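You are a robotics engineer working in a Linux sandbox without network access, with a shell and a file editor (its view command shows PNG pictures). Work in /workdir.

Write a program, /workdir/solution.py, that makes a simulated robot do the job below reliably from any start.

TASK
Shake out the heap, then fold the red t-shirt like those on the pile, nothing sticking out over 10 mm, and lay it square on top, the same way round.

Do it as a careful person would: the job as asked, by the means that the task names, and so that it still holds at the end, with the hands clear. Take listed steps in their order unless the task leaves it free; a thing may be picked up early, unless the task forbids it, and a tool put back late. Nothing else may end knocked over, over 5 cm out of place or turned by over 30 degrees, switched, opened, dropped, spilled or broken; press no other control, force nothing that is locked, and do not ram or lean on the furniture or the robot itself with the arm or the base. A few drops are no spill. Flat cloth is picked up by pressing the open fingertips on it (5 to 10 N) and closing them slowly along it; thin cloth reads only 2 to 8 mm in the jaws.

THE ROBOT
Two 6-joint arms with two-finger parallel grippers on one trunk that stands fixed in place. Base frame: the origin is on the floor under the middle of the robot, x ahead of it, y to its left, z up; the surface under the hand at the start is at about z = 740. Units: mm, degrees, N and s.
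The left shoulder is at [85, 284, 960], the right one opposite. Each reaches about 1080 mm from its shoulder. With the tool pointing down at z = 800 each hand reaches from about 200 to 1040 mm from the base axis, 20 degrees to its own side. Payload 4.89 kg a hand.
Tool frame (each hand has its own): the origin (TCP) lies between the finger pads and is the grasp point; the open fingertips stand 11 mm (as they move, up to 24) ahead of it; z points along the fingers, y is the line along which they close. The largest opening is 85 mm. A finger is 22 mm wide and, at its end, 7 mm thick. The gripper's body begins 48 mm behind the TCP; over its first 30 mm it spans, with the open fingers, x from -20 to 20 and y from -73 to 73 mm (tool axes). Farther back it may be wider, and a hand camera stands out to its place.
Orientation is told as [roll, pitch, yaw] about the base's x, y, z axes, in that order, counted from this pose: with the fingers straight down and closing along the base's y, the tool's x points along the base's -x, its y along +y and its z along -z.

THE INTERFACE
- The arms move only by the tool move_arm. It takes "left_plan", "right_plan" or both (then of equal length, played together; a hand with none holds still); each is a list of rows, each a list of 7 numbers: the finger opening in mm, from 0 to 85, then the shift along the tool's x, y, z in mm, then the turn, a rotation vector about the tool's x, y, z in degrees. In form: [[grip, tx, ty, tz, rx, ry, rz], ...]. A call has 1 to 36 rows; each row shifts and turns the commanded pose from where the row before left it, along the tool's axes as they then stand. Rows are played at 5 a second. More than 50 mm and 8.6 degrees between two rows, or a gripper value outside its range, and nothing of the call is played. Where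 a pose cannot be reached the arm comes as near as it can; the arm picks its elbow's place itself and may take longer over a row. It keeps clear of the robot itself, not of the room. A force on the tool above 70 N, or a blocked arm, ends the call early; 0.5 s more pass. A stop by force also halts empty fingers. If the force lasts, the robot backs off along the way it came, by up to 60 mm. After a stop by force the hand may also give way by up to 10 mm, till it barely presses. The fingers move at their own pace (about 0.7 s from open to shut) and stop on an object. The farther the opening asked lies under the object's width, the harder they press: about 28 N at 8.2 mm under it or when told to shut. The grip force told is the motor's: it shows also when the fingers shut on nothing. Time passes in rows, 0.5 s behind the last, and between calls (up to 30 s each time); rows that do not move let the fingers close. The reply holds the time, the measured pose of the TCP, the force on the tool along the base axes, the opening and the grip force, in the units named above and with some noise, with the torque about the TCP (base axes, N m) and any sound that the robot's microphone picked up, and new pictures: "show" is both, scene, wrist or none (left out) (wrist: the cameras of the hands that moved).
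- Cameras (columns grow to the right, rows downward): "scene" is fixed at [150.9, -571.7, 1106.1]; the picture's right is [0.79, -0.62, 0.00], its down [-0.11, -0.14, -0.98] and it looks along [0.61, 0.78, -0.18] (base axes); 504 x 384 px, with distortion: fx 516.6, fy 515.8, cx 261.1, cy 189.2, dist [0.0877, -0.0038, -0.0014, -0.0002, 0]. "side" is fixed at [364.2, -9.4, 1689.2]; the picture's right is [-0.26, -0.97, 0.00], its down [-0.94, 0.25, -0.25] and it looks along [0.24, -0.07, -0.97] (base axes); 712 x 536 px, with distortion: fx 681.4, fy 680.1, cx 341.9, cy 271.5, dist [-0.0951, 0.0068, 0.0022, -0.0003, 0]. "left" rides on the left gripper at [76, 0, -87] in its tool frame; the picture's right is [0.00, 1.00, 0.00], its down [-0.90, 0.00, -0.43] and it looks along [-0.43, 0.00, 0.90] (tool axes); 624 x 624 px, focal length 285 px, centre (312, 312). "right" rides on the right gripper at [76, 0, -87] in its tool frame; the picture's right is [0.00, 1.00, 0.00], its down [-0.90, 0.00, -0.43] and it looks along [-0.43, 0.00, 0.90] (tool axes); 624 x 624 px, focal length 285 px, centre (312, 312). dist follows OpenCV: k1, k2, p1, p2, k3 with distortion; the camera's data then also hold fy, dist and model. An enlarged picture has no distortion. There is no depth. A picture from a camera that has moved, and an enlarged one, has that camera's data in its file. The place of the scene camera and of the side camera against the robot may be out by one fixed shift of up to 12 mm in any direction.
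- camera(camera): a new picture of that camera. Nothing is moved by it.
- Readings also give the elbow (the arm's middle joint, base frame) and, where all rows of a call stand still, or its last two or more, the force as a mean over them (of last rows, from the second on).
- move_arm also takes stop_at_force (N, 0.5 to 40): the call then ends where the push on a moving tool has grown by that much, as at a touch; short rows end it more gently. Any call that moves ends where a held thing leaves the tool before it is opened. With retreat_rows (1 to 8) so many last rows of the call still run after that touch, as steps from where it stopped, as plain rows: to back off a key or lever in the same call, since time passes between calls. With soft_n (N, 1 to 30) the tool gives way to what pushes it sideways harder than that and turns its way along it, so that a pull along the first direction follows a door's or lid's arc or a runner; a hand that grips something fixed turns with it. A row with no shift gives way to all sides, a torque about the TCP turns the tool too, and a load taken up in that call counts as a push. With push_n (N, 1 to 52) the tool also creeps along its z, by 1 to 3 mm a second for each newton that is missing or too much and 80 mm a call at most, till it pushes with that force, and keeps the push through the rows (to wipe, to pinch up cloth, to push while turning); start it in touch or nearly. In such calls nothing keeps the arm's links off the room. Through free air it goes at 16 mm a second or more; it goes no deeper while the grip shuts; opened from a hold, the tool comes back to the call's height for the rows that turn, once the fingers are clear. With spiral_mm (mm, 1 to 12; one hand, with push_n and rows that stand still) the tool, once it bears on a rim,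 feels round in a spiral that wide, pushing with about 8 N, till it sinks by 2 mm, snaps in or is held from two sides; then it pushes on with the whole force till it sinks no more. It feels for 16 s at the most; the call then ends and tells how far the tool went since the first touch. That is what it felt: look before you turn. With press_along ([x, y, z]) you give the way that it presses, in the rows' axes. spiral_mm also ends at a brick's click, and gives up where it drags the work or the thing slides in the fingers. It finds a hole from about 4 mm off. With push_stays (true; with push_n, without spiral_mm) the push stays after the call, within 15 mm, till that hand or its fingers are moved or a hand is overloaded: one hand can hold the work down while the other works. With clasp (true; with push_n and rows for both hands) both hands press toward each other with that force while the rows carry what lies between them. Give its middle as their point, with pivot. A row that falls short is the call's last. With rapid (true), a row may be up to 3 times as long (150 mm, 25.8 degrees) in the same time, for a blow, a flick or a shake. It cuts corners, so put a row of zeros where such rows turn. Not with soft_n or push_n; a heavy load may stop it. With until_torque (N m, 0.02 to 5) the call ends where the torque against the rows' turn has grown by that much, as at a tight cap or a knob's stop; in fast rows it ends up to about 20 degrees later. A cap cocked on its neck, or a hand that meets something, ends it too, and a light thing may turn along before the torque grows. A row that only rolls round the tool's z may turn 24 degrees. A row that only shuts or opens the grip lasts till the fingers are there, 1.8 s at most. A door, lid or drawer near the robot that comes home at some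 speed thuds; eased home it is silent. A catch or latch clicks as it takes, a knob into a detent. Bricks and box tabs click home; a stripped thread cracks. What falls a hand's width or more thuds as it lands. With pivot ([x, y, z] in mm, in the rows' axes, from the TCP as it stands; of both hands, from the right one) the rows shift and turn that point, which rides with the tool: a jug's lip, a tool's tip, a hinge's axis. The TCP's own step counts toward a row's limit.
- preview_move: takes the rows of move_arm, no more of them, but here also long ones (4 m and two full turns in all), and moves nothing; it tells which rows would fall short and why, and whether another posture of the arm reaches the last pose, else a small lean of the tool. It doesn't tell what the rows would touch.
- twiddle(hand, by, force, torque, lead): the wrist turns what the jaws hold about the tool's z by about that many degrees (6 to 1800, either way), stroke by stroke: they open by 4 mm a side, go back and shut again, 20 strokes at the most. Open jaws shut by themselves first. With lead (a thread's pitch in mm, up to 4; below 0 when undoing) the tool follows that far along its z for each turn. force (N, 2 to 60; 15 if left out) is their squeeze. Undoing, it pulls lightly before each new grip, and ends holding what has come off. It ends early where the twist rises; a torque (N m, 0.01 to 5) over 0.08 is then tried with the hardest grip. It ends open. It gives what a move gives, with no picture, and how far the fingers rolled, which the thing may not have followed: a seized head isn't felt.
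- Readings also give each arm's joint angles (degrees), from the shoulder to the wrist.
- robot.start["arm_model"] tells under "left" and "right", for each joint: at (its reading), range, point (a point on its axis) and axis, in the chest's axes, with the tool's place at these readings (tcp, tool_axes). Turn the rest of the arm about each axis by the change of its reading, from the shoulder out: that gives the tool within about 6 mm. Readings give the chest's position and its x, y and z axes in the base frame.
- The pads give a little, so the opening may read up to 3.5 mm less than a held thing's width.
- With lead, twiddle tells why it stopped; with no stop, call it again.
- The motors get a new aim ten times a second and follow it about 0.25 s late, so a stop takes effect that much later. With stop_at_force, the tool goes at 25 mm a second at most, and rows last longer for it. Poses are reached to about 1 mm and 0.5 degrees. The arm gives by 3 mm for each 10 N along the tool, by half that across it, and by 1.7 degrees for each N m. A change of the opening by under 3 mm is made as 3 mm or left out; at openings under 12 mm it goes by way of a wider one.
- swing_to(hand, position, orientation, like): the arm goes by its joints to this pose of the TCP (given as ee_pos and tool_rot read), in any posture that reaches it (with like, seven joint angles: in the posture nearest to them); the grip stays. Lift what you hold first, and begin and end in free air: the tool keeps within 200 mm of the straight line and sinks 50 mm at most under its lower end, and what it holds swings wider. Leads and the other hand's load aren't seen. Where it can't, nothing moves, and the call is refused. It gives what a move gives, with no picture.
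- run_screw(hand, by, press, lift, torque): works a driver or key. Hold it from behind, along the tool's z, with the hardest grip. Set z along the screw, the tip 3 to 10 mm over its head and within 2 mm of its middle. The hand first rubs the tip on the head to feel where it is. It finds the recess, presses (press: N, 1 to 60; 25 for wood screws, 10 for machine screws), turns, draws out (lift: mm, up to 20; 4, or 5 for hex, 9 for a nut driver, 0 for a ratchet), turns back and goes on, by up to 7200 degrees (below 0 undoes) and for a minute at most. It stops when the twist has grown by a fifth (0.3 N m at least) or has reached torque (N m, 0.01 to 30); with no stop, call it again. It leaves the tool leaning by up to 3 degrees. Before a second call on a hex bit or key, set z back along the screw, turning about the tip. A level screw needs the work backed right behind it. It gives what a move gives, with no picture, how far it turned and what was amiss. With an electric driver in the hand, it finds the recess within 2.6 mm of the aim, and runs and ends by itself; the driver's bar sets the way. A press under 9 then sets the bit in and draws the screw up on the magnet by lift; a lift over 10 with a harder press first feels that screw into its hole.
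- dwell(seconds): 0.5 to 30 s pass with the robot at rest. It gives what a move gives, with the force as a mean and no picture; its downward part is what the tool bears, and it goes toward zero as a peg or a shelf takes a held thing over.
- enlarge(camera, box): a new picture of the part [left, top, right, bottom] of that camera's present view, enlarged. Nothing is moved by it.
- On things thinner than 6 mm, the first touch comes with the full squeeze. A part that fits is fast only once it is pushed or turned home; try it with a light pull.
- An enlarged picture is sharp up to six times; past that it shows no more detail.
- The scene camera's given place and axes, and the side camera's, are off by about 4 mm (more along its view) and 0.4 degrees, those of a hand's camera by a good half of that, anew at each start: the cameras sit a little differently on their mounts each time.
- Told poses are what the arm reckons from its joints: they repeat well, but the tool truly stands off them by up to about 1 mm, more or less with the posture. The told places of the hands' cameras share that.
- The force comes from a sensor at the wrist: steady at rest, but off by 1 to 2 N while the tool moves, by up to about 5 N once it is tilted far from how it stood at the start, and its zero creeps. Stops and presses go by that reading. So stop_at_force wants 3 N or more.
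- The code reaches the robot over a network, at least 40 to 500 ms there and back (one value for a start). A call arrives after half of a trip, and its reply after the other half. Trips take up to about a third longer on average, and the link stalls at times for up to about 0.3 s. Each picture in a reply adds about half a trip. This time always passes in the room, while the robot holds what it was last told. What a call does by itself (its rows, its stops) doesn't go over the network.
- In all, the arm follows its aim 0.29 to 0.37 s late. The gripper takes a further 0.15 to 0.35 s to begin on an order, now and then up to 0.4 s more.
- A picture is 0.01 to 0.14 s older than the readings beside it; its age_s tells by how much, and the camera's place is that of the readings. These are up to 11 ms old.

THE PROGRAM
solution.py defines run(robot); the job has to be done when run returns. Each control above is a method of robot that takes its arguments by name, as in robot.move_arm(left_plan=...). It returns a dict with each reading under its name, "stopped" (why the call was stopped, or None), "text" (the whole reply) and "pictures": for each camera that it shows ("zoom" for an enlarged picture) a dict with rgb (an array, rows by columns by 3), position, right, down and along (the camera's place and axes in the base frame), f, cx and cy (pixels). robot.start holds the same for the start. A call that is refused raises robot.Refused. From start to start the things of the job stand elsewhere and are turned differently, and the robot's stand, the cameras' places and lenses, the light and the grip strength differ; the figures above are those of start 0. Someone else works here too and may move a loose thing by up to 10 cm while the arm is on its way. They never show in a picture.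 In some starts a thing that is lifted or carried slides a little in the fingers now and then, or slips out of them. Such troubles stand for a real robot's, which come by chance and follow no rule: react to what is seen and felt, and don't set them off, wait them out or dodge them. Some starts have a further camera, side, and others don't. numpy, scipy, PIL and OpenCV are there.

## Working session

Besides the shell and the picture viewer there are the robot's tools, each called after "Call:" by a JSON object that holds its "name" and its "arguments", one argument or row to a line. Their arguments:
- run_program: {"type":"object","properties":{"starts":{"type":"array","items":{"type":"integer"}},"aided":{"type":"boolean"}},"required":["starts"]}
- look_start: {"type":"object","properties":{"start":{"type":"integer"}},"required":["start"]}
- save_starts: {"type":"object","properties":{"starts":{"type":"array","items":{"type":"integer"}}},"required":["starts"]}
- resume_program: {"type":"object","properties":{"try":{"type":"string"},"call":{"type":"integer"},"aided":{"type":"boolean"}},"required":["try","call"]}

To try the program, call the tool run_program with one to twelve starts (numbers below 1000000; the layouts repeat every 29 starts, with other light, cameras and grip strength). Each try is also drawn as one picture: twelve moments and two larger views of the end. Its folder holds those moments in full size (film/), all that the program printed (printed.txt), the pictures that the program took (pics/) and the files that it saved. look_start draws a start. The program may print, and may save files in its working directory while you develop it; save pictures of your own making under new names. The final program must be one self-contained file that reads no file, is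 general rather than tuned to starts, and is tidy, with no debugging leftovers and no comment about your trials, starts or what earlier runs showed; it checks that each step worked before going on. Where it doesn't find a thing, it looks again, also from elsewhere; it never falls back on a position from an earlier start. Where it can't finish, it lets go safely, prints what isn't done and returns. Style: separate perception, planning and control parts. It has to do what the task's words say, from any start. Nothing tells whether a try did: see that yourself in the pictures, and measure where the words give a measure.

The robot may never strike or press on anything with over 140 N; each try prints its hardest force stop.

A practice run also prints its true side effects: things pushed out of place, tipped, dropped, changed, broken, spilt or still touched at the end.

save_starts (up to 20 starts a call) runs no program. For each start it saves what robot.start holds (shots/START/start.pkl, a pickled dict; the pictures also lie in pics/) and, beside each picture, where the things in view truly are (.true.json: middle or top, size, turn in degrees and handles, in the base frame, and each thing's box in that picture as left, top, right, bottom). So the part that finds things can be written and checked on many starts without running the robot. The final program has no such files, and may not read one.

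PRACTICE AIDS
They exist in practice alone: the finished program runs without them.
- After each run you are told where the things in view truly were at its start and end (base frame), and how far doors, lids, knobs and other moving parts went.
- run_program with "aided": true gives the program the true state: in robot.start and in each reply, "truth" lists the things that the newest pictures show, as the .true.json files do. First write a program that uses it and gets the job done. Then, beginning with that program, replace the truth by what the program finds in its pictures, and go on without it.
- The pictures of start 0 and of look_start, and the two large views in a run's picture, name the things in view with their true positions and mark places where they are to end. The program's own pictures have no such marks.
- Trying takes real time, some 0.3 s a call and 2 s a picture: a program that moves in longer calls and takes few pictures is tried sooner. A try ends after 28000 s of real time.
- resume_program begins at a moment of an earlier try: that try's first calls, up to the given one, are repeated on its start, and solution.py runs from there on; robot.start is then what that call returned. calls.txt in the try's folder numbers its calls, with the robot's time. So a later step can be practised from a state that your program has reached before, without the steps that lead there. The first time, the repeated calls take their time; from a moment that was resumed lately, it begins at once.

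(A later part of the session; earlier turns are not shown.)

```bash
cd /workdir; ls; ls src dev; wc -l src/*.py; cat src/a_geometry.py
```

```text
dev
pics
runs
shots
solution.py
src
start0
dev:
a.png
b.png
c.png
cam.py
common.py
crop.py
devlog.py
e1.py
e10.py
e11.py
e2.py
e3.py
e4.py
e5.py
e6.py
e7.py
e8.py
e9.py
lib.py
lib2.py
load.py
mk.sh
mont.py
orth.py
ov.py
ov_scene0.png
ov_scene1.png
ov_side0.png
ov_side1.png
resume.py
sleeve_track.txt
src_021
starts.py
t1.py
t10.py
t11.py
t12.py
t13.py
t14.py
t15.py
t16.py
t2.py
t3.py
t4.py
t5.py
t6.py
t7.py
t8.py
t9.py

src:
a_geometry.py
b_perception.py
c_planning.py
d_control.py
e_task.py
  217 src/a_geometry.py
  504 src/b_perception.py
  375 src/c_planning.py
  174 src/d_control.py
  221 src/e_task.py
 1491 total
"""Shake out a crumpled t-shirt, fold it like those on the pile and lay it on top.

The shirt is shaken and spread until it lies flat on its face.  Its sides are folded in, its
collar is folded over to the hem, and both hands lay the packet on the pile.  The hand cameras
check every step; a step that went wrong is mended or the shirt is shaken out anew.

Parts: geometry, arm model, perception, planning, control, task.  Units: mm, degrees, N.
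"""
import itertools
from contextlib import suppress
from dataclasses import dataclass, replace

import cv2
import numpy as np
from scipy import ndimage
from scipy.spatial import cKDTree
from scipy.spatial.transform import Rotation

# ======================================================================================
# Geometry
# ======================================================================================

HANDS = ("left", "right")
SIDE = {"left": 1, "right": -1}
UP = np.array([0.0, 0.0, 1.0])
TABLE = 740.0


def toward(angle):
    return np.array([np.cos(np.radians(angle)), np.sin(np.radians(angle))])


def heading(vector):
    return float(np.degrees(np.arctan2(vector[1], vector[0])))


def length(vector):
    return float(np.linalg.norm(vector))


def unit(vector):
    return np.asarray(vector, float) / max(length(vector), 1e-9)


def wrap(angle, period=360.0):
    return (angle + period / 2) % period - period / 2


def at(xy, z):
    return np.array([xy[0], xy[1], z], float)


def other(hand):
    return HANDS[1 - HANDS.index(hand)]


@dataclass(frozen=True)
class Frame:
    """Axes on the table: u along the angle, v to the left of it."""
    origin: np.ndarray
    angle: float

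    @property
    def u(self):
        return toward(self.angle)

    @property
    def v(self):
        return toward(self.angle + 90)

    def world(self, points):
        return self.origin + np.asarray(points, float) @ np.array([self.u, self.v])

    def local(self, points):
        return (np.asarray(points, float) - self.origin) @ np.array([self.u, self.v]).T


def trace(polygon, spacing, smooth=1.0):
    """Evenly spaced points round a polygon, anticlockwise, and their outward normals."""
    polygon = np.asarray(polygon, float)
    if cv2.contourArea(polygon.astype("f4"), True) < 0:
        polygon = polygon[::-1]
    closed = np.vstack([polygon, polygon[:1]])
    run = np.r_[0, np.cumsum(np.linalg.norm(np.diff(closed, axis=0), axis=1))]
    marks = np.linspace(0, run[-1], max(8, int(run[-1] / spacing)), endpoint=False)
    points = np.stack([np.interp(marks, run, closed[:, k]) for k in (0, 1)], axis=1)
    tangents = ndimage.gaussian_filter1d(points, smooth, axis=0, order=1, mode="wrap")
    tangents /= np.maximum(np.linalg.norm(tangents, axis=1, keepdims=True), 1e-9)
    return points, np.stack([tangents[:, 1], -tangents[:, 0]], axis=1)


def mirrored(half):
    return np.array(list(half) + [(u, -v) for u, v in reversed(half) if v], float)


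# The cut of the t-shirt: u runs from the tips of the collar to the hem, v across.
COLLAR, SHOULDER, SLEEVE, HEM = (0, 46), (22, 88), (104, 232), (388, 145)
PATTERN = mirrored([(11, 0), (8, 27), COLLAR, (12, 66), (36, 121), (46, 142), (80, 198), SLEEVE,
                    (177, 184), (166, 147), HEM])


def on_side(landmark, side):
    return np.array([landmark[0], side * landmark[1]], float)


# ======================================================================================
# Arm model
# ======================================================================================

POINTING_DOWN = np.diag([-1.0, 1.0, -1.0])
FINGERTIP = 24.0
ARM_BASE = {hand: np.array([60.0, 420.0 * SIDE[hand], 960.0]) for hand in HANDS}
UPPER_ARM, FOREARM, WRIST_OFFSET, WRIST_LINK, TOOL_LENGTH = 425.0, 392.0, 134.0, 100.0, 266.0


@dataclass(frozen=True)
class Pose:
    """A hand: place of its shut fingertips, turn about the vertical, lean of the wrist, opening.

    At yaw 0 the fingers close along y.  The lean is a level vector, in degrees, toward the wrist.
    """
    tip: np.ndarray
    yaw: float = 0.0
    lean: np.ndarray = (0.0, 0.0)
    grip: float = 0.0

    def axes(self):
        tilt = cv2.Rodrigues(np.radians([-self.lean[1], self.lean[0], 0.0]))[0]
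        turn = cv2.Rodrigues(np.radians([0.0, 0.0, self.yaw]))[0]
        return tilt @ turn @ POINTING_DOWN

    def tcp(self):
        return self.tip - FINGERTIP * self.axes()[:, 2]

    def but(self, **changes):
        return replace(self, **changes)

    def shifted(self, shift):
        return replace(self, tip=self.tip + shift)

    def blend(self, goal, part):
        def mix(a, b):
            return np.asarray(a, float) * (1 - part) + np.asarray(b, float) * part
        return Pose(mix(self.tip, goal.tip), float(mix(self.yaw, goal.yaw)),
                    mix(self.lean, goal.lean), goal.grip)


def arm_heading(hand, wrist):
    ray = wrist[:2] - ARM_BASE[hand][:2]
    return heading(ray) + SIDE[hand] * np.degrees(np.arcsin(min(1.0, WRIST_OFFSET / length(ray))))


class Posture:
    """The elbow-up posture of one arm at a pose, and what it has to spare."""

    def __init__(self, hand, pose):
        axes, base, tip = pose.axes(), ARM_BASE[hand], pose.tip
        along = axes[:, 2]
        wrist = tip - TOOL_LENGTH * along
        bearing = arm_heading(hand, wrist)
        ahead, left = at(toward(bearing), 0), at(toward(bearing + 90), 0)
        link = unit([along[1] * left[2] - along[2] * left[1], along[2] * left[0] - along[0] * left[2],
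                     along[0] * left[1] - along[1] * left[0]])
        joint = wrist - WRIST_LINK * link
        out, up = (joint - base) @ ahead, joint[2] - base[2]
        span = np.hypot(out, up)
        cosine = (UPPER_ARM ** 2 + span ** 2 - FOREARM ** 2) / (2 * UPPER_ARM * span)
        rise = np.arctan2(up, out) + np.arccos(np.clip(cosine, -1, 1))
        elbow = base + UPPER_ARM * (np.cos(rise) * ahead + np.sin(rise) * UP)
        forearm_end = joint + 127 * SIDE[hand] * left
        knuckles = (22 + pose.grip / 3) * axes[:, 1]
        self.reach = UPPER_ARM + FOREARM - span
        self.from_trunk = min(length((wrist - base)[:2]) - 280, wrist[0] - 130, tip[0] - 215)
        self.twist = 175 - abs(pose.yaw - bearing)
        self.links = [(tip - 10 * along, tip - 72 * along, 16),
                      (tip - 85 * along - knuckles, tip - 85 * along + knuckles, 20),
                      (tip - 110 * along, wrist - 20 * along, 42),
                      (tip + axes @ [76, 0, -111], tip + axes @ [40, 0, -134], 28),
                      (wrist, joint - 15 * link, 42), (joint, forearm_end, 42), (forearm_end, elbow, 42)]
        self.above_table = min(min(a[2], b[2]) - radius for a, b, radius in self.links[1:]) - TABLE

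    def balls(self):
        parts = np.linspace(0, 1, 9)[:, None]
        return (np.vstack([a + parts * (b - a) for a, b, _ in self.links]),
                np.repeat([radius for _, _, radius in self.links], len(parts)))

    def gap(self, neighbour):
        (p, r), (q, s) = self.balls(), neighbour.balls()
        return float((np.linalg.norm(p[:, None] - q[None], axis=2) - r[:, None] - s[None]).min())


def within_reach(hand, pose, level_fingers=False, spare=12.0):
    """The same fingertip place, leaning just enough more for the arm to get there.

    With level_fingers the hand leans about the line of its jaws if that will do.
    """
    def slack(candidate):
        posture = Posture(hand, candidate)
        return min(posture.reach, posture.from_trunk) - spare

    if slack(pose) >= 0:
        return pose
    home = unit(ARM_BASE[hand][:2] - pose.tip[:2]) * (1 if Posture(hand, pose).reach < spare else -1)
    lean = np.asarray(pose.lean, float)
    goals = [58 * home]
    if level_fingers:
        across = toward(pose.yaw)
        goals.insert(0, lean + across * (42 * np.sign(across @ home) - lean @ across))
    for goal in goals:
        limit = pose.but(lean=goal)
        if slack(limit) >= 0:
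            low, high = 0.0, 1.0
            for _ in range(7):
                middle = (low + high) / 2
                low, high = (low, middle) if slack(pose.blend(limit, middle)) >= 0 else (middle, high)
            return pose.blend(limit, high)
    return limit
```

```bash
cd /workdir; cat src/b_perception.py
```

```text
# ======================================================================================
# Perception
# ======================================================================================

class Grid:
    """Cells over the table; rows run along x, columns along y."""

    def __init__(self, low, high, step):
        self.low, self.step = np.asarray(low, float), step
        axes = [np.arange(a, b, step) for a, b in zip(low, high)]
        self.xy = np.stack(np.meshgrid(*axes, indexing="ij"), axis=-1)

    def sample(self, values, points, outside=0.0):
        cells = (np.asarray(points, float) - self.low) / self.step
        return ndimage.map_coordinates(values.astype("f4"), np.moveaxis(cells, -1, 0), order=1, cval=outside)

    def border(self, mask):
        contours = cv2.findContours(mask.astype("u1"), cv2.RETR_EXTERNAL, cv2.CHAIN_APPROX_NONE)[0]
        return self.low + self.step * max(contours, key=cv2.contourArea)[:, 0, ::-1]

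    def fill(self, polygon):
        mask = np.zeros(self.xy.shape[:2], "u1")
        cells = (np.asarray(polygon) - self.low) / self.step
        return cv2.fillPoly(mask, [np.round(cells[:, ::-1]).astype("i4")], 1) > 0

    def depth(self, mask):
        """Distance to the edge of a mask: positive inside, negative outside."""
        inside = cv2.distanceTransform(mask.astype("u1"), cv2.DIST_L2, 5)
        outside = cv2.distanceTransform((~mask).astype("u1"), cv2.DIST_L2, 5)
        return self.step * np.clip(np.where(mask, inside - 0.5, 0.5 - outside), -1000, 1000)


WORKSPACE = Grid((160, -800), (1320, 760), 4.0)


class Photo:
    """A hand camera's picture, balanced so that the table is white."""

    def __init__(self, picture, neighbour=None, jaws_open=True):
        self.place = np.asarray(picture["position"], float)
        self.axes = np.array([picture[key] for key in ("right", "down", "along")], float)
        self.focal, self.centre = picture["f"], np.array([picture["cx"], picture["cy"]], float)
        self.rgb = np.asarray(picture["rgb"], "f4")
        self.clear = np.zeros(self.rgb.shape[:2], "u1")
        self.clear[2:336, 2:-2] = self.clear[336:410, 2:135] = self.clear[336:410, 489:-2] = 1
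        self.clear[336:470, 230:395] = jaws_open
        if neighbour is not None:
            self.clear[self.hidden_by(*neighbour.balls())] = 0
        self.rgb = self.rgb / self.table_colour()

    def hidden_by(self, centres, radii):
        rows, columns = self.clear.shape
        pixels = np.stack(np.meshgrid(np.arange(2, columns, 4), np.arange(2, rows, 4)), axis=-1)
        rays = np.dstack([(pixels - self.centre) / self.focal, np.ones(pixels.shape[:2])]) @ self.axes
        rays /= np.linalg.norm(rays, axis=-1, keepdims=True)
        tangents = np.sqrt(np.maximum(np.sum((centres - self.place) ** 2, axis=1) - (radii + 10) ** 2, 0))
        hidden = (rays @ (centres - self.place).T > tangents).any(axis=-1)
        return cv2.resize(hidden.astype("u1"), (columns, rows), interpolation=cv2.INTER_NEAREST) > 0

    def project(self, points):
        local = (points - self.place) @ self.axes.T
        return self.centre + self.focal * local[..., :2] / np.maximum(local[..., 2:], 1.0), local[..., 2]

    def slant(self, points, z):
        """The tangent of the angle from the vertical under which the camera sees these places."""
        return np.linalg.norm(points - self.place[:2], axis=-1) / (self.place[2] - z)

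    def rectify(self, grid, z):
        """The picture as if seen straight from above at height z, and where it is unhidden."""
        pixels = self.project(np.dstack([grid.xy, np.full(grid.xy.shape[:2], z)]))[0]
        pixels = np.clip(pixels, -10, 2000).astype("f4")
        return (cv2.remap(self.rgb, pixels, None, cv2.INTER_LINEAR, borderMode=cv2.BORDER_REPLICATE) + 0.01,
                cv2.remap(self.clear, pixels, None, cv2.INTER_NEAREST) > 0)

    def table_colour(self):
        colours = self.rgb[::3, ::3][self.clear[::3, ::3] > 0]
        pale = colours[colours.min(axis=1) > 0.72 * colours.max(axis=1)]
        if len(pale) < 200:
            return np.full(3, 200.0, "f4")
        brightness = pale.sum(axis=1)
        return np.median(pale[brightness >= np.median(brightness)], axis=0)


def is_red(rgb):
    red, green, blue = np.moveaxis(rgb, -1, 0)
    return (green < 0.76 * red) & (blue > 0.68 * green) & (blue < 0.8 * red) & (red > 0.2)


def blobs(mask, least):
    """The connected parts of a mask that have at least so many cells."""
    count, labels, stats, _ = cv2.connectedComponentsWithStats(mask.astype("u1"))
    return [labels == k for k in range(1, count) if stats[k, cv2.CC_STAT_AREA] >= least]


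def opened(mask, size):
    disc = cv2.getStructuringElement(cv2.MORPH_ELLIPSE, (size, size))
    return cv2.morphologyEx(mask.astype("u1"), cv2.MORPH_OPEN, disc) > 0


def grown(mask, size):
    return cv2.dilate(mask.astype("u1"), cv2.getStructuringElement(cv2.MORPH_ELLIPSE, (size, size))) > 0


def spot_shirt(photos):
    """The rough middle of the biggest bright red cloth in any of the photos, or None."""
    best, most = None, 0
    for photo in photos:
        rgb, seen = photo.rectify(WORKSPACE, TABLE + 10)
        for blob in blobs(opened(is_red(rgb) & seen, 3), 300):
            red, green, blue = np.median(rgb[blob], axis=0)
            if green < 0.63 * red and blue > 0.8 * green and red > 0.6 and blob.sum() > most:
                points = WORKSPACE.xy[blob]
                best, most = (points.min(axis=0) + points.max(axis=0)) / 2, blob.sum()
    return best


class Cloth:
    """The shirt seen from above: outline, print, and whether all of it was in view.

    Each edge is taken mostly from the camera that looks straightest down on it.
    """

    def __init__(self, photos, middle, z):
        self.z, self.photos = z, photos
        self.grid = grid = Grid(middle - 380, middle + 380, 1.0)
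        views = [photo.rectify(grid, z) for photo in photos]
        masks = [opened(is_red(rgb) & seen, 5) for rgb, seen in views]
        near = np.linalg.norm(grid.xy - middle, axis=-1) < 150
        body = max(blobs(np.any(masks, axis=0), 1), key=lambda blob: (blob & near).sum())
        sights = [np.clip(grid.depth(seen) / 15, 0, 1) for _, seen in views]
        weights = [sight * (np.exp(-(photo.slant(grid.xy, z) / 0.4) ** 2) + 0.01) for sight, photo in zip(sights, photos)]
        depths = [np.clip(grid.depth(ndimage.binary_fill_holes(mask & body) | ~seen & body), -25, 25)
                  for mask, (_, seen) in zip(masks, views)]
        depth = np.sum(np.multiply(weights, depths), axis=0) / (np.sum(weights, axis=0) + 1e-6)
        self.mask = ndimage.binary_fill_holes(max(blobs(ndimage.gaussian_filter(depth, 1.5) > 0.01, 1), key=np.sum))
        self.outline, self.normals = trace(grid.border(self.mask), 2.0, 2.5)
        self.outline = self.outline + 0.5 * self.normals
        self.points = grid.xy[::3, ::3][self.mask[::3, ::3]]
        self.area = float(self.mask.sum())
        self.middle = (self.outline.min(axis=0) + self.outline.max(axis=0)) / 2
        self.whole = bool(grid.sample(np.sum(sights, axis=0), self.outline + 5 * self.normals).min() > 0.5)
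        pale = np.any([seen & (rgb[..., 1] > 0.7) & ~is_red(rgb) for rgb, seen in views], axis=0)
        pale = opened(pale & (grid.depth(self.mask) > 5), 5)
        self.print = grid.xy[pale].mean(axis=0) if pale.sum() > 250 else None

    def farthest(self, direction):
        return self.outline[np.argmax(self.outline @ direction)]

    def edge_along(self, point, outward):
        """Where a ray from a point of the shirt leaves it."""
        ray = point + np.arange(0, 300.0)[:, None] * outward
        inside = np.nonzero(self.grid.sample(self.mask, ray) > 0.5)[0]
        if not len(inside):
            return np.array(point, float)
        gaps = np.nonzero(np.diff(inside) > 3)[0]
        return ray[inside[gaps[0]] if len(gaps) else inside[-1]]

    def half_width(self, frame, u, side):
        """How far the edge lies to one side of the frame's u axis."""
        return side * frame.local(self.edge_along(frame.world((u, 0)), side * frame.v))[1]

    def end(self, frame, v):
        """How far along the frame's u axis the shirt reaches at some v, seen from the hem's half."""
        return frame.local(self.edge_along(frame.world((300, v)), frame.u))[0]


class Fit:
    """The pattern, from some u on, laid over a shirt so that as much of both outlines as possible agrees."""

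    def __init__(self, cloth, beyond=-np.inf):
        points, normals = trace(PATTERN, 5.0)
        self.cloth, self.points, self.normals = cloth, points[points[:, 0] > beyond], normals[points[:, 0] > beyond]
        self.tree = cKDTree(np.hstack([cloth.outline, 18 * cloth.normals]))
        self.frame = max((self.refine(frame) for frame in self.guesses()), key=self.score)
        self.misfit = self.distances(self.frame)[0]

    def guesses(self):
        points, normals = self.cloth.outline[::3], self.cloth.normals[::3]
        low, cell, found = self.cloth.middle - 400, 8.0, []
        for angle in range(0, 360, 5):
            turn = Frame(np.zeros(2), angle)
            mine, theirs = np.nonzero(normals @ turn.world(self.normals).T > 0.95)
            cells = np.clip((points[mine] - turn.world(self.points)[theirs] - low) / cell, 0, 99).astype(int)
            votes = np.bincount(cells[:, 0] * 100 + cells[:, 1], minlength=10000).reshape(100, 100)
            votes = cv2.GaussianBlur(votes.astype("f4"), (0, 0), 0.9)
            peak = np.unravel_index(votes.argmax(), votes.shape)
            found.append((votes.max(), Frame(low + cell * (np.array(peak) + 0.5), angle)))
        return [frame for _, frame in sorted(found, key=lambda item: -item[0])[:24]]

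    def distances(self, frame):
        normals = Frame(np.zeros(2), frame.angle).world(self.normals)
        return self.tree.query(np.hstack([frame.world(self.points), 18 * normals]))

    def refine(self, frame):
        for scale in (20, 16, 12, 10, 10, 10, 10):
            distance, nearest = self.distances(frame)
            weight = 1 / (1 + (distance / scale) ** 2) ** 2
            points, normals = frame.world(self.points), self.cloth.normals[nearest]
            pivot = points.mean(axis=0)
            arms = (points - pivot) / 200
            rows = np.column_stack([normals, arms[:, 0] * normals[:, 1] - arms[:, 1] * normals[:, 0]])
            errors = np.sum((self.cloth.outline[nearest] - points) * normals, axis=1)
            step = np.linalg.solve((rows.T * weight) @ rows + 0.2 * np.eye(3), (rows.T * weight) @ errors)
            turn = np.degrees(step[2] / 200)
            frame = Frame(Frame(pivot + step[:2], turn).world(frame.origin - pivot), wrap(frame.angle + turn))
        return frame

    def score(self, frame):
        agreeing = 5.0 * np.exp(-(self.distances(frame)[0] / 14) ** 2).sum()
        covered = grown(self.cloth.grid.fill(frame.world(PATTERN))[::3, ::3], 11)
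        return agreeing - 9 * (self.cloth.mask[::3, ::3] & ~covered).sum() / 100

    def agreement(self, landmark, radius=60.0, tolerance=16.0):
        """The share of the pattern's edge round a landmark that the shirt's edge follows."""
        near = np.linalg.norm(self.points - landmark, axis=1) < radius
        return float(np.mean(self.misfit[near] < tolerance))

    def shows_yoke(self):
        """Whether the collar and both shoulders lie spread out."""
        return self.agreement((10, 0), 85) > 0.8 and min(self.agreement(on_side((36, 121), side), 35) for side in (1, -1)) > 0.7

    def lies_flat(self):
        """Whether the body is spread out smooth; the sleeves may be turned in."""
        parts = [((HEM[0], 0), 110, 0.8), ((10, 0), 85, 0.75)]
        parts += [(on_side(place, side), 70, 0.6) for side in (1, -1) for place in (HEM, (260, HEM[1]))]
        parts += [(on_side(SHOULDER, side), 30, 0.6) for side in (1, -1)]
        return all(self.agreement(place, radius) >= least for place, radius, least in parts)


def find_hem(cloth):
    """The corners of the hem, if the lower end of the shirt lies bare; else None."""
    fit = Fit(cloth, beyond=280)
    if np.mean(fit.misfit < 16) < 0.9 or min(fit.agreement(on_side((320, HEM[1]), side), 45) for side in (1, -1)) < 0.8:
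        return None
    corners = []
    for side in (1, -1):
        expected = fit.frame.world(on_side(HEM, side))
        near = cloth.outline[np.linalg.norm(cloth.outline - expected, axis=1) < 45]
        if not len(near):
            return None
        corners.append(near[np.argmax(near @ (fit.frame.u + side * fit.frame.v))])
    return corners


def find_collar(cloth, angle):
    """A frame between the tips of the collar, u along the shirt at about this angle; None if they don't show."""
    turn = Frame(np.zeros(2), square_up(cloth.outline, cloth.normals, angle)[0].angle)
    local = turn.local(cloth.outline)

    def tip(v):
        near = local[np.abs(local[:, 1] - v) < 22]
        if not len(near):
            return np.array([np.inf, v])
        return np.average(near, axis=0, weights=np.exp((near[:, 0].min() - near[:, 0]) / 1.5))

    first = tip(local[local[:, 0].argmin(), 1])
    second = min((tip(first[1] + 2 * COLLAR[1] * side) for side in (1, -1)), key=lambda point: point[0])
    return Frame(turn.world((first + second) / 2), turn.angle) if second[0] - first[0] < 16 else None


@dataclass(frozen=True)
class Pile:
    """The top shirt of the pile: a frame at its middle with u toward the collar, its size, top and hue."""
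    frame: Frame
    length: float
    width: float
    top: float
    hue: float

    def corners(self):
        return self.frame.world(np.array([self.length, self.width]) / 2 * [(1, 1), (-1, 1), (-1, -1), (1, -1)])

    def distance(self, points):
        """How far these places lie outside the pile."""
        beyond = np.abs(self.frame.local(points)) - np.array([self.length, self.width]) / 2
        return np.linalg.norm(np.maximum(beyond, 0), axis=-1)

    def shows_beside(self, cloth):
        """Whether a broad piece of the top shirt lies bare beside the cloth on it."""
        away = cloth.grid.depth(cloth.mask) < -18
        views = [photo.rectify(cloth.grid, self.top) for photo in cloth.photos]
        bare = np.all([hue_mask(rgb, self.hue) & seen for rgb, seen in views], axis=0)
        return opened(bare & away & (self.distance(cloth.grid.xy) < 110), 5).sum() > 250


class Packet:
    """The folded shirt: a frame at its middle with u toward the collar, and its size."""

    def __init__(self, cloth, angle):
        self.cloth = cloth
        self.frame, (self.length, self.width) = square_up(cloth.outline, cloth.normals, angle)
        self.outline = self.frame.local(cloth.outline)

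    def sticking_out(self):
        """How far anything stands out from the three folded edges."""
        u, v = self.outline.T
        worst = 0.0
        for out, along, size in ((v, u, self.length), (-v, u, self.length), (-u, v, self.width)):
            edge = [out[np.abs(along - place) < 3].max() for place in np.linspace(-0.36, 0.36, 15) * size]
            worst = max(worst, out.max() - np.median(edge))
        return worst

    def collar_lead(self):
        """How far the collar stands ahead of the corners beside it, where the hem would show."""
        u, v = self.outline.T
        return u[np.abs(v) < 60].max() - u[np.abs(v) > 68].max(initial=-self.length)

    def faults(self, pile):
        """What keeps it from being folded like the shirts on the pile."""
        checks = {
            "its front doesn't lie on top": self.cloth.print is not None,
            "it isn't as long as those on the pile": -10 < self.length - pile.length < 22,
            "it isn't as wide as those on the pile": -12 < self.width - pile.width < 24,
            "it isn't square": self.cloth.area > 0.86 * self.length * self.width,
            "something sticks out at a side": self.sticking_out() < 9.5,
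            "the hem sticks out beyond the shoulders": self.collar_lead() > 2.5,
        }
        return [fault for fault, fine in checks.items() if not fine]

    def lies_square_on(self, pile):
        local = pile.frame.local(self.cloth.outline)
        half = np.array([pile.length, pile.width]) / 2
        edges = np.r_[local.max(axis=0) - half, local.min(axis=0) + half]
        return (np.abs(edges).max() < 21 and abs(wrap(self.frame.angle - pile.frame.angle)) < 6
                and not pile.shows_beside(self.cloth))


def hue_mask(rgb, hue):
    hsv = cv2.cvtColor(rgb, cv2.COLOR_RGB2HSV)
    return (np.abs(wrap(hsv[..., 0] - hue)) < 11) & (hsv[..., 1] > 0.33) & (hsv[..., 2] > 0.25)


def spot_pile(photos):
    """Middle and hue of a one-coloured, squarish patch of a folded shirt's size on bare table."""
    best, most = None, 0.0
    for photo in photos:
        rgb, seen = photo.rectify(WORKSPACE, TABLE + 28)
        bare = rgb.min(axis=-1) > 0.8 * rgb.max(axis=-1)
        for hue in range(30, 340, 6):
            for blob in blobs(opened(hue_mask(rgb, hue) & seen, 3), 1200):
                middle, sides, _ = cv2.minAreaRect(WORKSPACE.border(blob).astype("f4"))
                ring = grown(blob, 15) & ~grown(blob, 7)
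                filled = blob.sum() * WORKSPACE.step ** 2 / (sides[0] * sides[1])
                if min(sides) > 140 and max(sides) < 250 and filled > 0.8 and seen[grown(blob, 5)].all():
                    score = filled * (bare & seen)[ring].mean()
                    if score > max(most, 0.35):
                        colour = np.median(rgb[blob], axis=0).reshape(1, 1, 3)
                        best, most = (np.array(middle), cv2.cvtColor(colour, cv2.COLOR_RGB2HSV)[0, 0, 0]), score
    return best


def square_up(outline, normals, angle):
    """The angle near the given one that makes most of an outline parallel to the axes."""
    for _ in range(4):
        off = wrap(np.degrees(np.arctan2(normals[:, 1], normals[:, 0])) - angle, 90)
        angle += np.average(off, weights=np.exp(-(off / 12) ** 2) + 1e-6)
    local = Frame(np.zeros(2), angle).local(outline)
    low, high = local.min(axis=0), local.max(axis=0)
    return Frame(Frame(np.zeros(2), angle).world((low + high) / 2), angle), high - low


def find_pile(photos):
    """Measure the pile in photos from two places; None if it isn't wholly seen in two."""
    spotted = spot_pile(photos)
    if spotted is None:
        return None
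    middle, hue = spotted
    grid = Grid(middle - 190, middle + 190, 1.5)

    def silhouette(photo, z):
        rgb, seen = photo.rectify(grid, z)
        parts = blobs(opened(hue_mask(rgb, hue), 5), 8000)
        mask = ndimage.binary_fill_holes(max(parts, key=np.sum)) if parts else None
        return (mask, rgb) if parts and seen[grown(mask, 7)].all() else None

    photos = [photo for photo in photos if silhouette(photo, TABLE + 28)]
    if len(photos) < 2:
        return None
    heights = TABLE + np.array([16.0, 40.0])
    centres = np.array([[grid.xy[(silhouette(photo, z) or silhouette(photo, TABLE + 28))[0]].mean(axis=0)
                         for photo in photos] for z in heights])
    centres -= centres.mean(axis=1, keepdims=True)
    drift = centres[1] - centres[0]
    level = heights[0] - (heights[1] - heights[0]) * np.sum(centres[0] * drift) / (np.sum(drift ** 2) + 1e-6)
    level = float(np.clip(level, TABLE + 10, TABLE + 70))
    views = [view for view in (silhouette(photo, level) for photo in photos) if view]
    if not views:
        return None
    mask = np.mean([grid.depth(mask) for mask, _ in views], axis=0) > 0
    outline, normals = trace(grid.border(mask), 2.0, 4.0)
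    shade = np.log(np.mean([rgb.sum(axis=-1) for _, rgb in views], axis=0))
    start = cv2.minAreaRect(outline.astype("f4"))[2]
    frame, size = max((square_up(outline, normals, start + turn) for turn in (0, 90, 180, 270)),
                      key=lambda box: collar_evidence(grid, mask, shade, *box))
    return Pile(Frame(frame.origin, wrap(frame.angle)), size[0], size[1], level + 12, hue)


def collar_evidence(grid, mask, shade, frame, size):
    """How much the +u end of a folded shirt looks like its collar: a dark rib and sloping shoulders."""
    end = size[0] / 2
    sweep = np.radians(np.linspace(-65, 65, 15))

    def arc(depth):
        return grid.sample(shade, frame.world(np.stack([end - depth * np.cos(sweep), 0.95 * depth * np.sin(sweep)], 1)))

    rib = max(np.mean(arc(depth + 16) - arc(depth)) for depth in range(46, 66, 3))
    depth = grid.depth(mask)
    tips = grid.sample(depth, frame.world([(end, -46), (end, 46)])).mean()
    between = grid.sample(depth, frame.world([(end, -70), (end, 0), (end, 70)])).mean()
    return 50 * rib + tips - between


def bare_table(photos, start):
    """The cells of the workspace that any photo shows as bare table round a place."""
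    free = np.zeros(WORKSPACE.xy.shape[:2], bool)
    distance = np.linalg.norm(WORKSPACE.xy - start, axis=-1)
    for photo in photos:
        rgb, seen = photo.rectify(WORKSPACE, TABLE)
        smooth = cv2.GaussianBlur(np.log(rgb), (0, 0), 0.8)
        slope = np.hypot(cv2.Sobel(smooth, -1, 1, 0), cv2.Sobel(smooth, -1, 0, 1)).max(axis=-1) / 8
        tint = np.abs(smooth - smooth.mean(axis=-1, keepdims=True)).max(axis=-1)
        plain = opened(seen & (tint < 0.055) & (slope < 0.022) & (smooth.mean(axis=-1) > -0.6), 7)
        for blob in blobs(plain, 1200):
            if distance[blob].min() < 260:
                free |= grown(blob, 3)
    return free


def under_shirt(photos, shirt):
    """The cells of the workspace that the shirt at a place hides or shades in any photo."""
    hidden = np.zeros(WORKSPACE.xy.shape[:2], bool)
    distance = np.linalg.norm(WORKSPACE.xy - shirt, axis=-1)
    for photo in photos:
        rgb, seen = photo.rectify(WORKSPACE, TABLE)
        for blob in blobs(is_red(rgb) & seen, 200):
            if distance[blob].min() < 80:
                hidden |= grown(ndimage.binary_fill_holes(blob), 13)
    return hidden


def occupied(photos):
    """The cells of the workspace where every photo shows something that is neither table nor shirt."""
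    votes = []
    for photo in photos:
        rgb, seen = photo.rectify(WORKSPACE, TABLE)
        strange = (rgb.min(axis=-1) < 0.7 * rgb.max(axis=-1)) | (rgb.max(axis=-1) < 0.35)
        votes.append(seen & strange & ~grown(is_red(rgb), 7))
    return opened(np.all(votes, axis=0), 3)


class Room:
    """How far each place on the table is from other things and from the table's edges."""

    def __init__(self, free):
        self.free = free = ~np.any([np.zeros_like(free)] + blobs(~free, 16), axis=0)
        front = np.percentile(WORKSPACE.xy[free][:, 0], 0.3)
        self.table = WORKSPACE.depth(free)
        self.air = WORKSPACE.depth(free | (WORKSPACE.xy[..., 0] < front + 16))

    def updated(self, photos, shirt):
        return Room((self.free | bare_table(photos, shirt)) & ~occupied(photos))

    def on_table(self, points):
        return WORKSPACE.sample(self.table, np.atleast_2d(points), -100.0)

    def over_table(self, points):
        return WORKSPACE.sample(self.air, np.maximum(points, WORKSPACE.low), -100.0)

    def roomiest(self):
        """The middle of a wide free stretch that both hands reach."""
        worth = np.minimum(self.table, 200) - 0.4 * np.linalg.norm(WORKSPACE.xy - (580, 0), axis=-1)
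        return WORKSPACE.xy[np.unravel_index(worth.argmax(), worth.shape)]


def find_cuffs(cloth):
    """Frames at the ends of sleeves that stick out of the shirt, u outward, the clearest first."""
    shape = np.array([(-14, -43), (-8, -43), (-2, -42)] + [(0, v) for v in range(-38, 39, 4)]
                     + [(-2, 42), (-8, 43), (-14, 43)], float)
    steps = np.r_[0, np.cumsum(np.linalg.norm(np.diff(shape, axis=0), axis=1))]
    outline, found = cloth.outline, []
    model = (shape - shape.mean(axis=0)) @ [1, 1j]
    for index, scale in itertools.product(range(len(outline)), (0.92, 1.0, 1.06)):
        points = outline[np.round(index + scale * (steps - steps[-1] / 2) / 2).astype(int) % len(outline)]
        seen = (points - points.mean(axis=0)) @ [1, 1j]
        turn = np.vdot(model, seen)
        error = np.abs(seen - scale * model * turn / abs(turn))
        found.append((np.mean(error ** 4) ** 0.25, Frame(outline[index], np.degrees(np.angle(turn)))))
    cuffs = []
    for error, frame in sorted(found, key=lambda item: item[0]):
        if error < 2.9 and all(length(frame.origin - cuff.origin) > 60 for cuff in cuffs):
            cuffs.append(frame)
    return cuffs


def has_moved(cloth, photo, point):
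    """Whether a close view of a place shows the shirt's edge elsewhere than it was."""
    grid = Grid(point - 45, point + 45, 1.5)
    rgb, seen = photo.rectify(grid, cloth.z)
    depth = cloth.grid.sample(cloth.grid.depth(cloth.mask), grid.xy, -50.0)
    red = opened(is_red(rgb), 3)
    bare = ~ndimage.binary_fill_holes(red)
    return np.sum(seen & (red & (depth < -11) | bare & (depth > 11))) * grid.step ** 2 > 300
```

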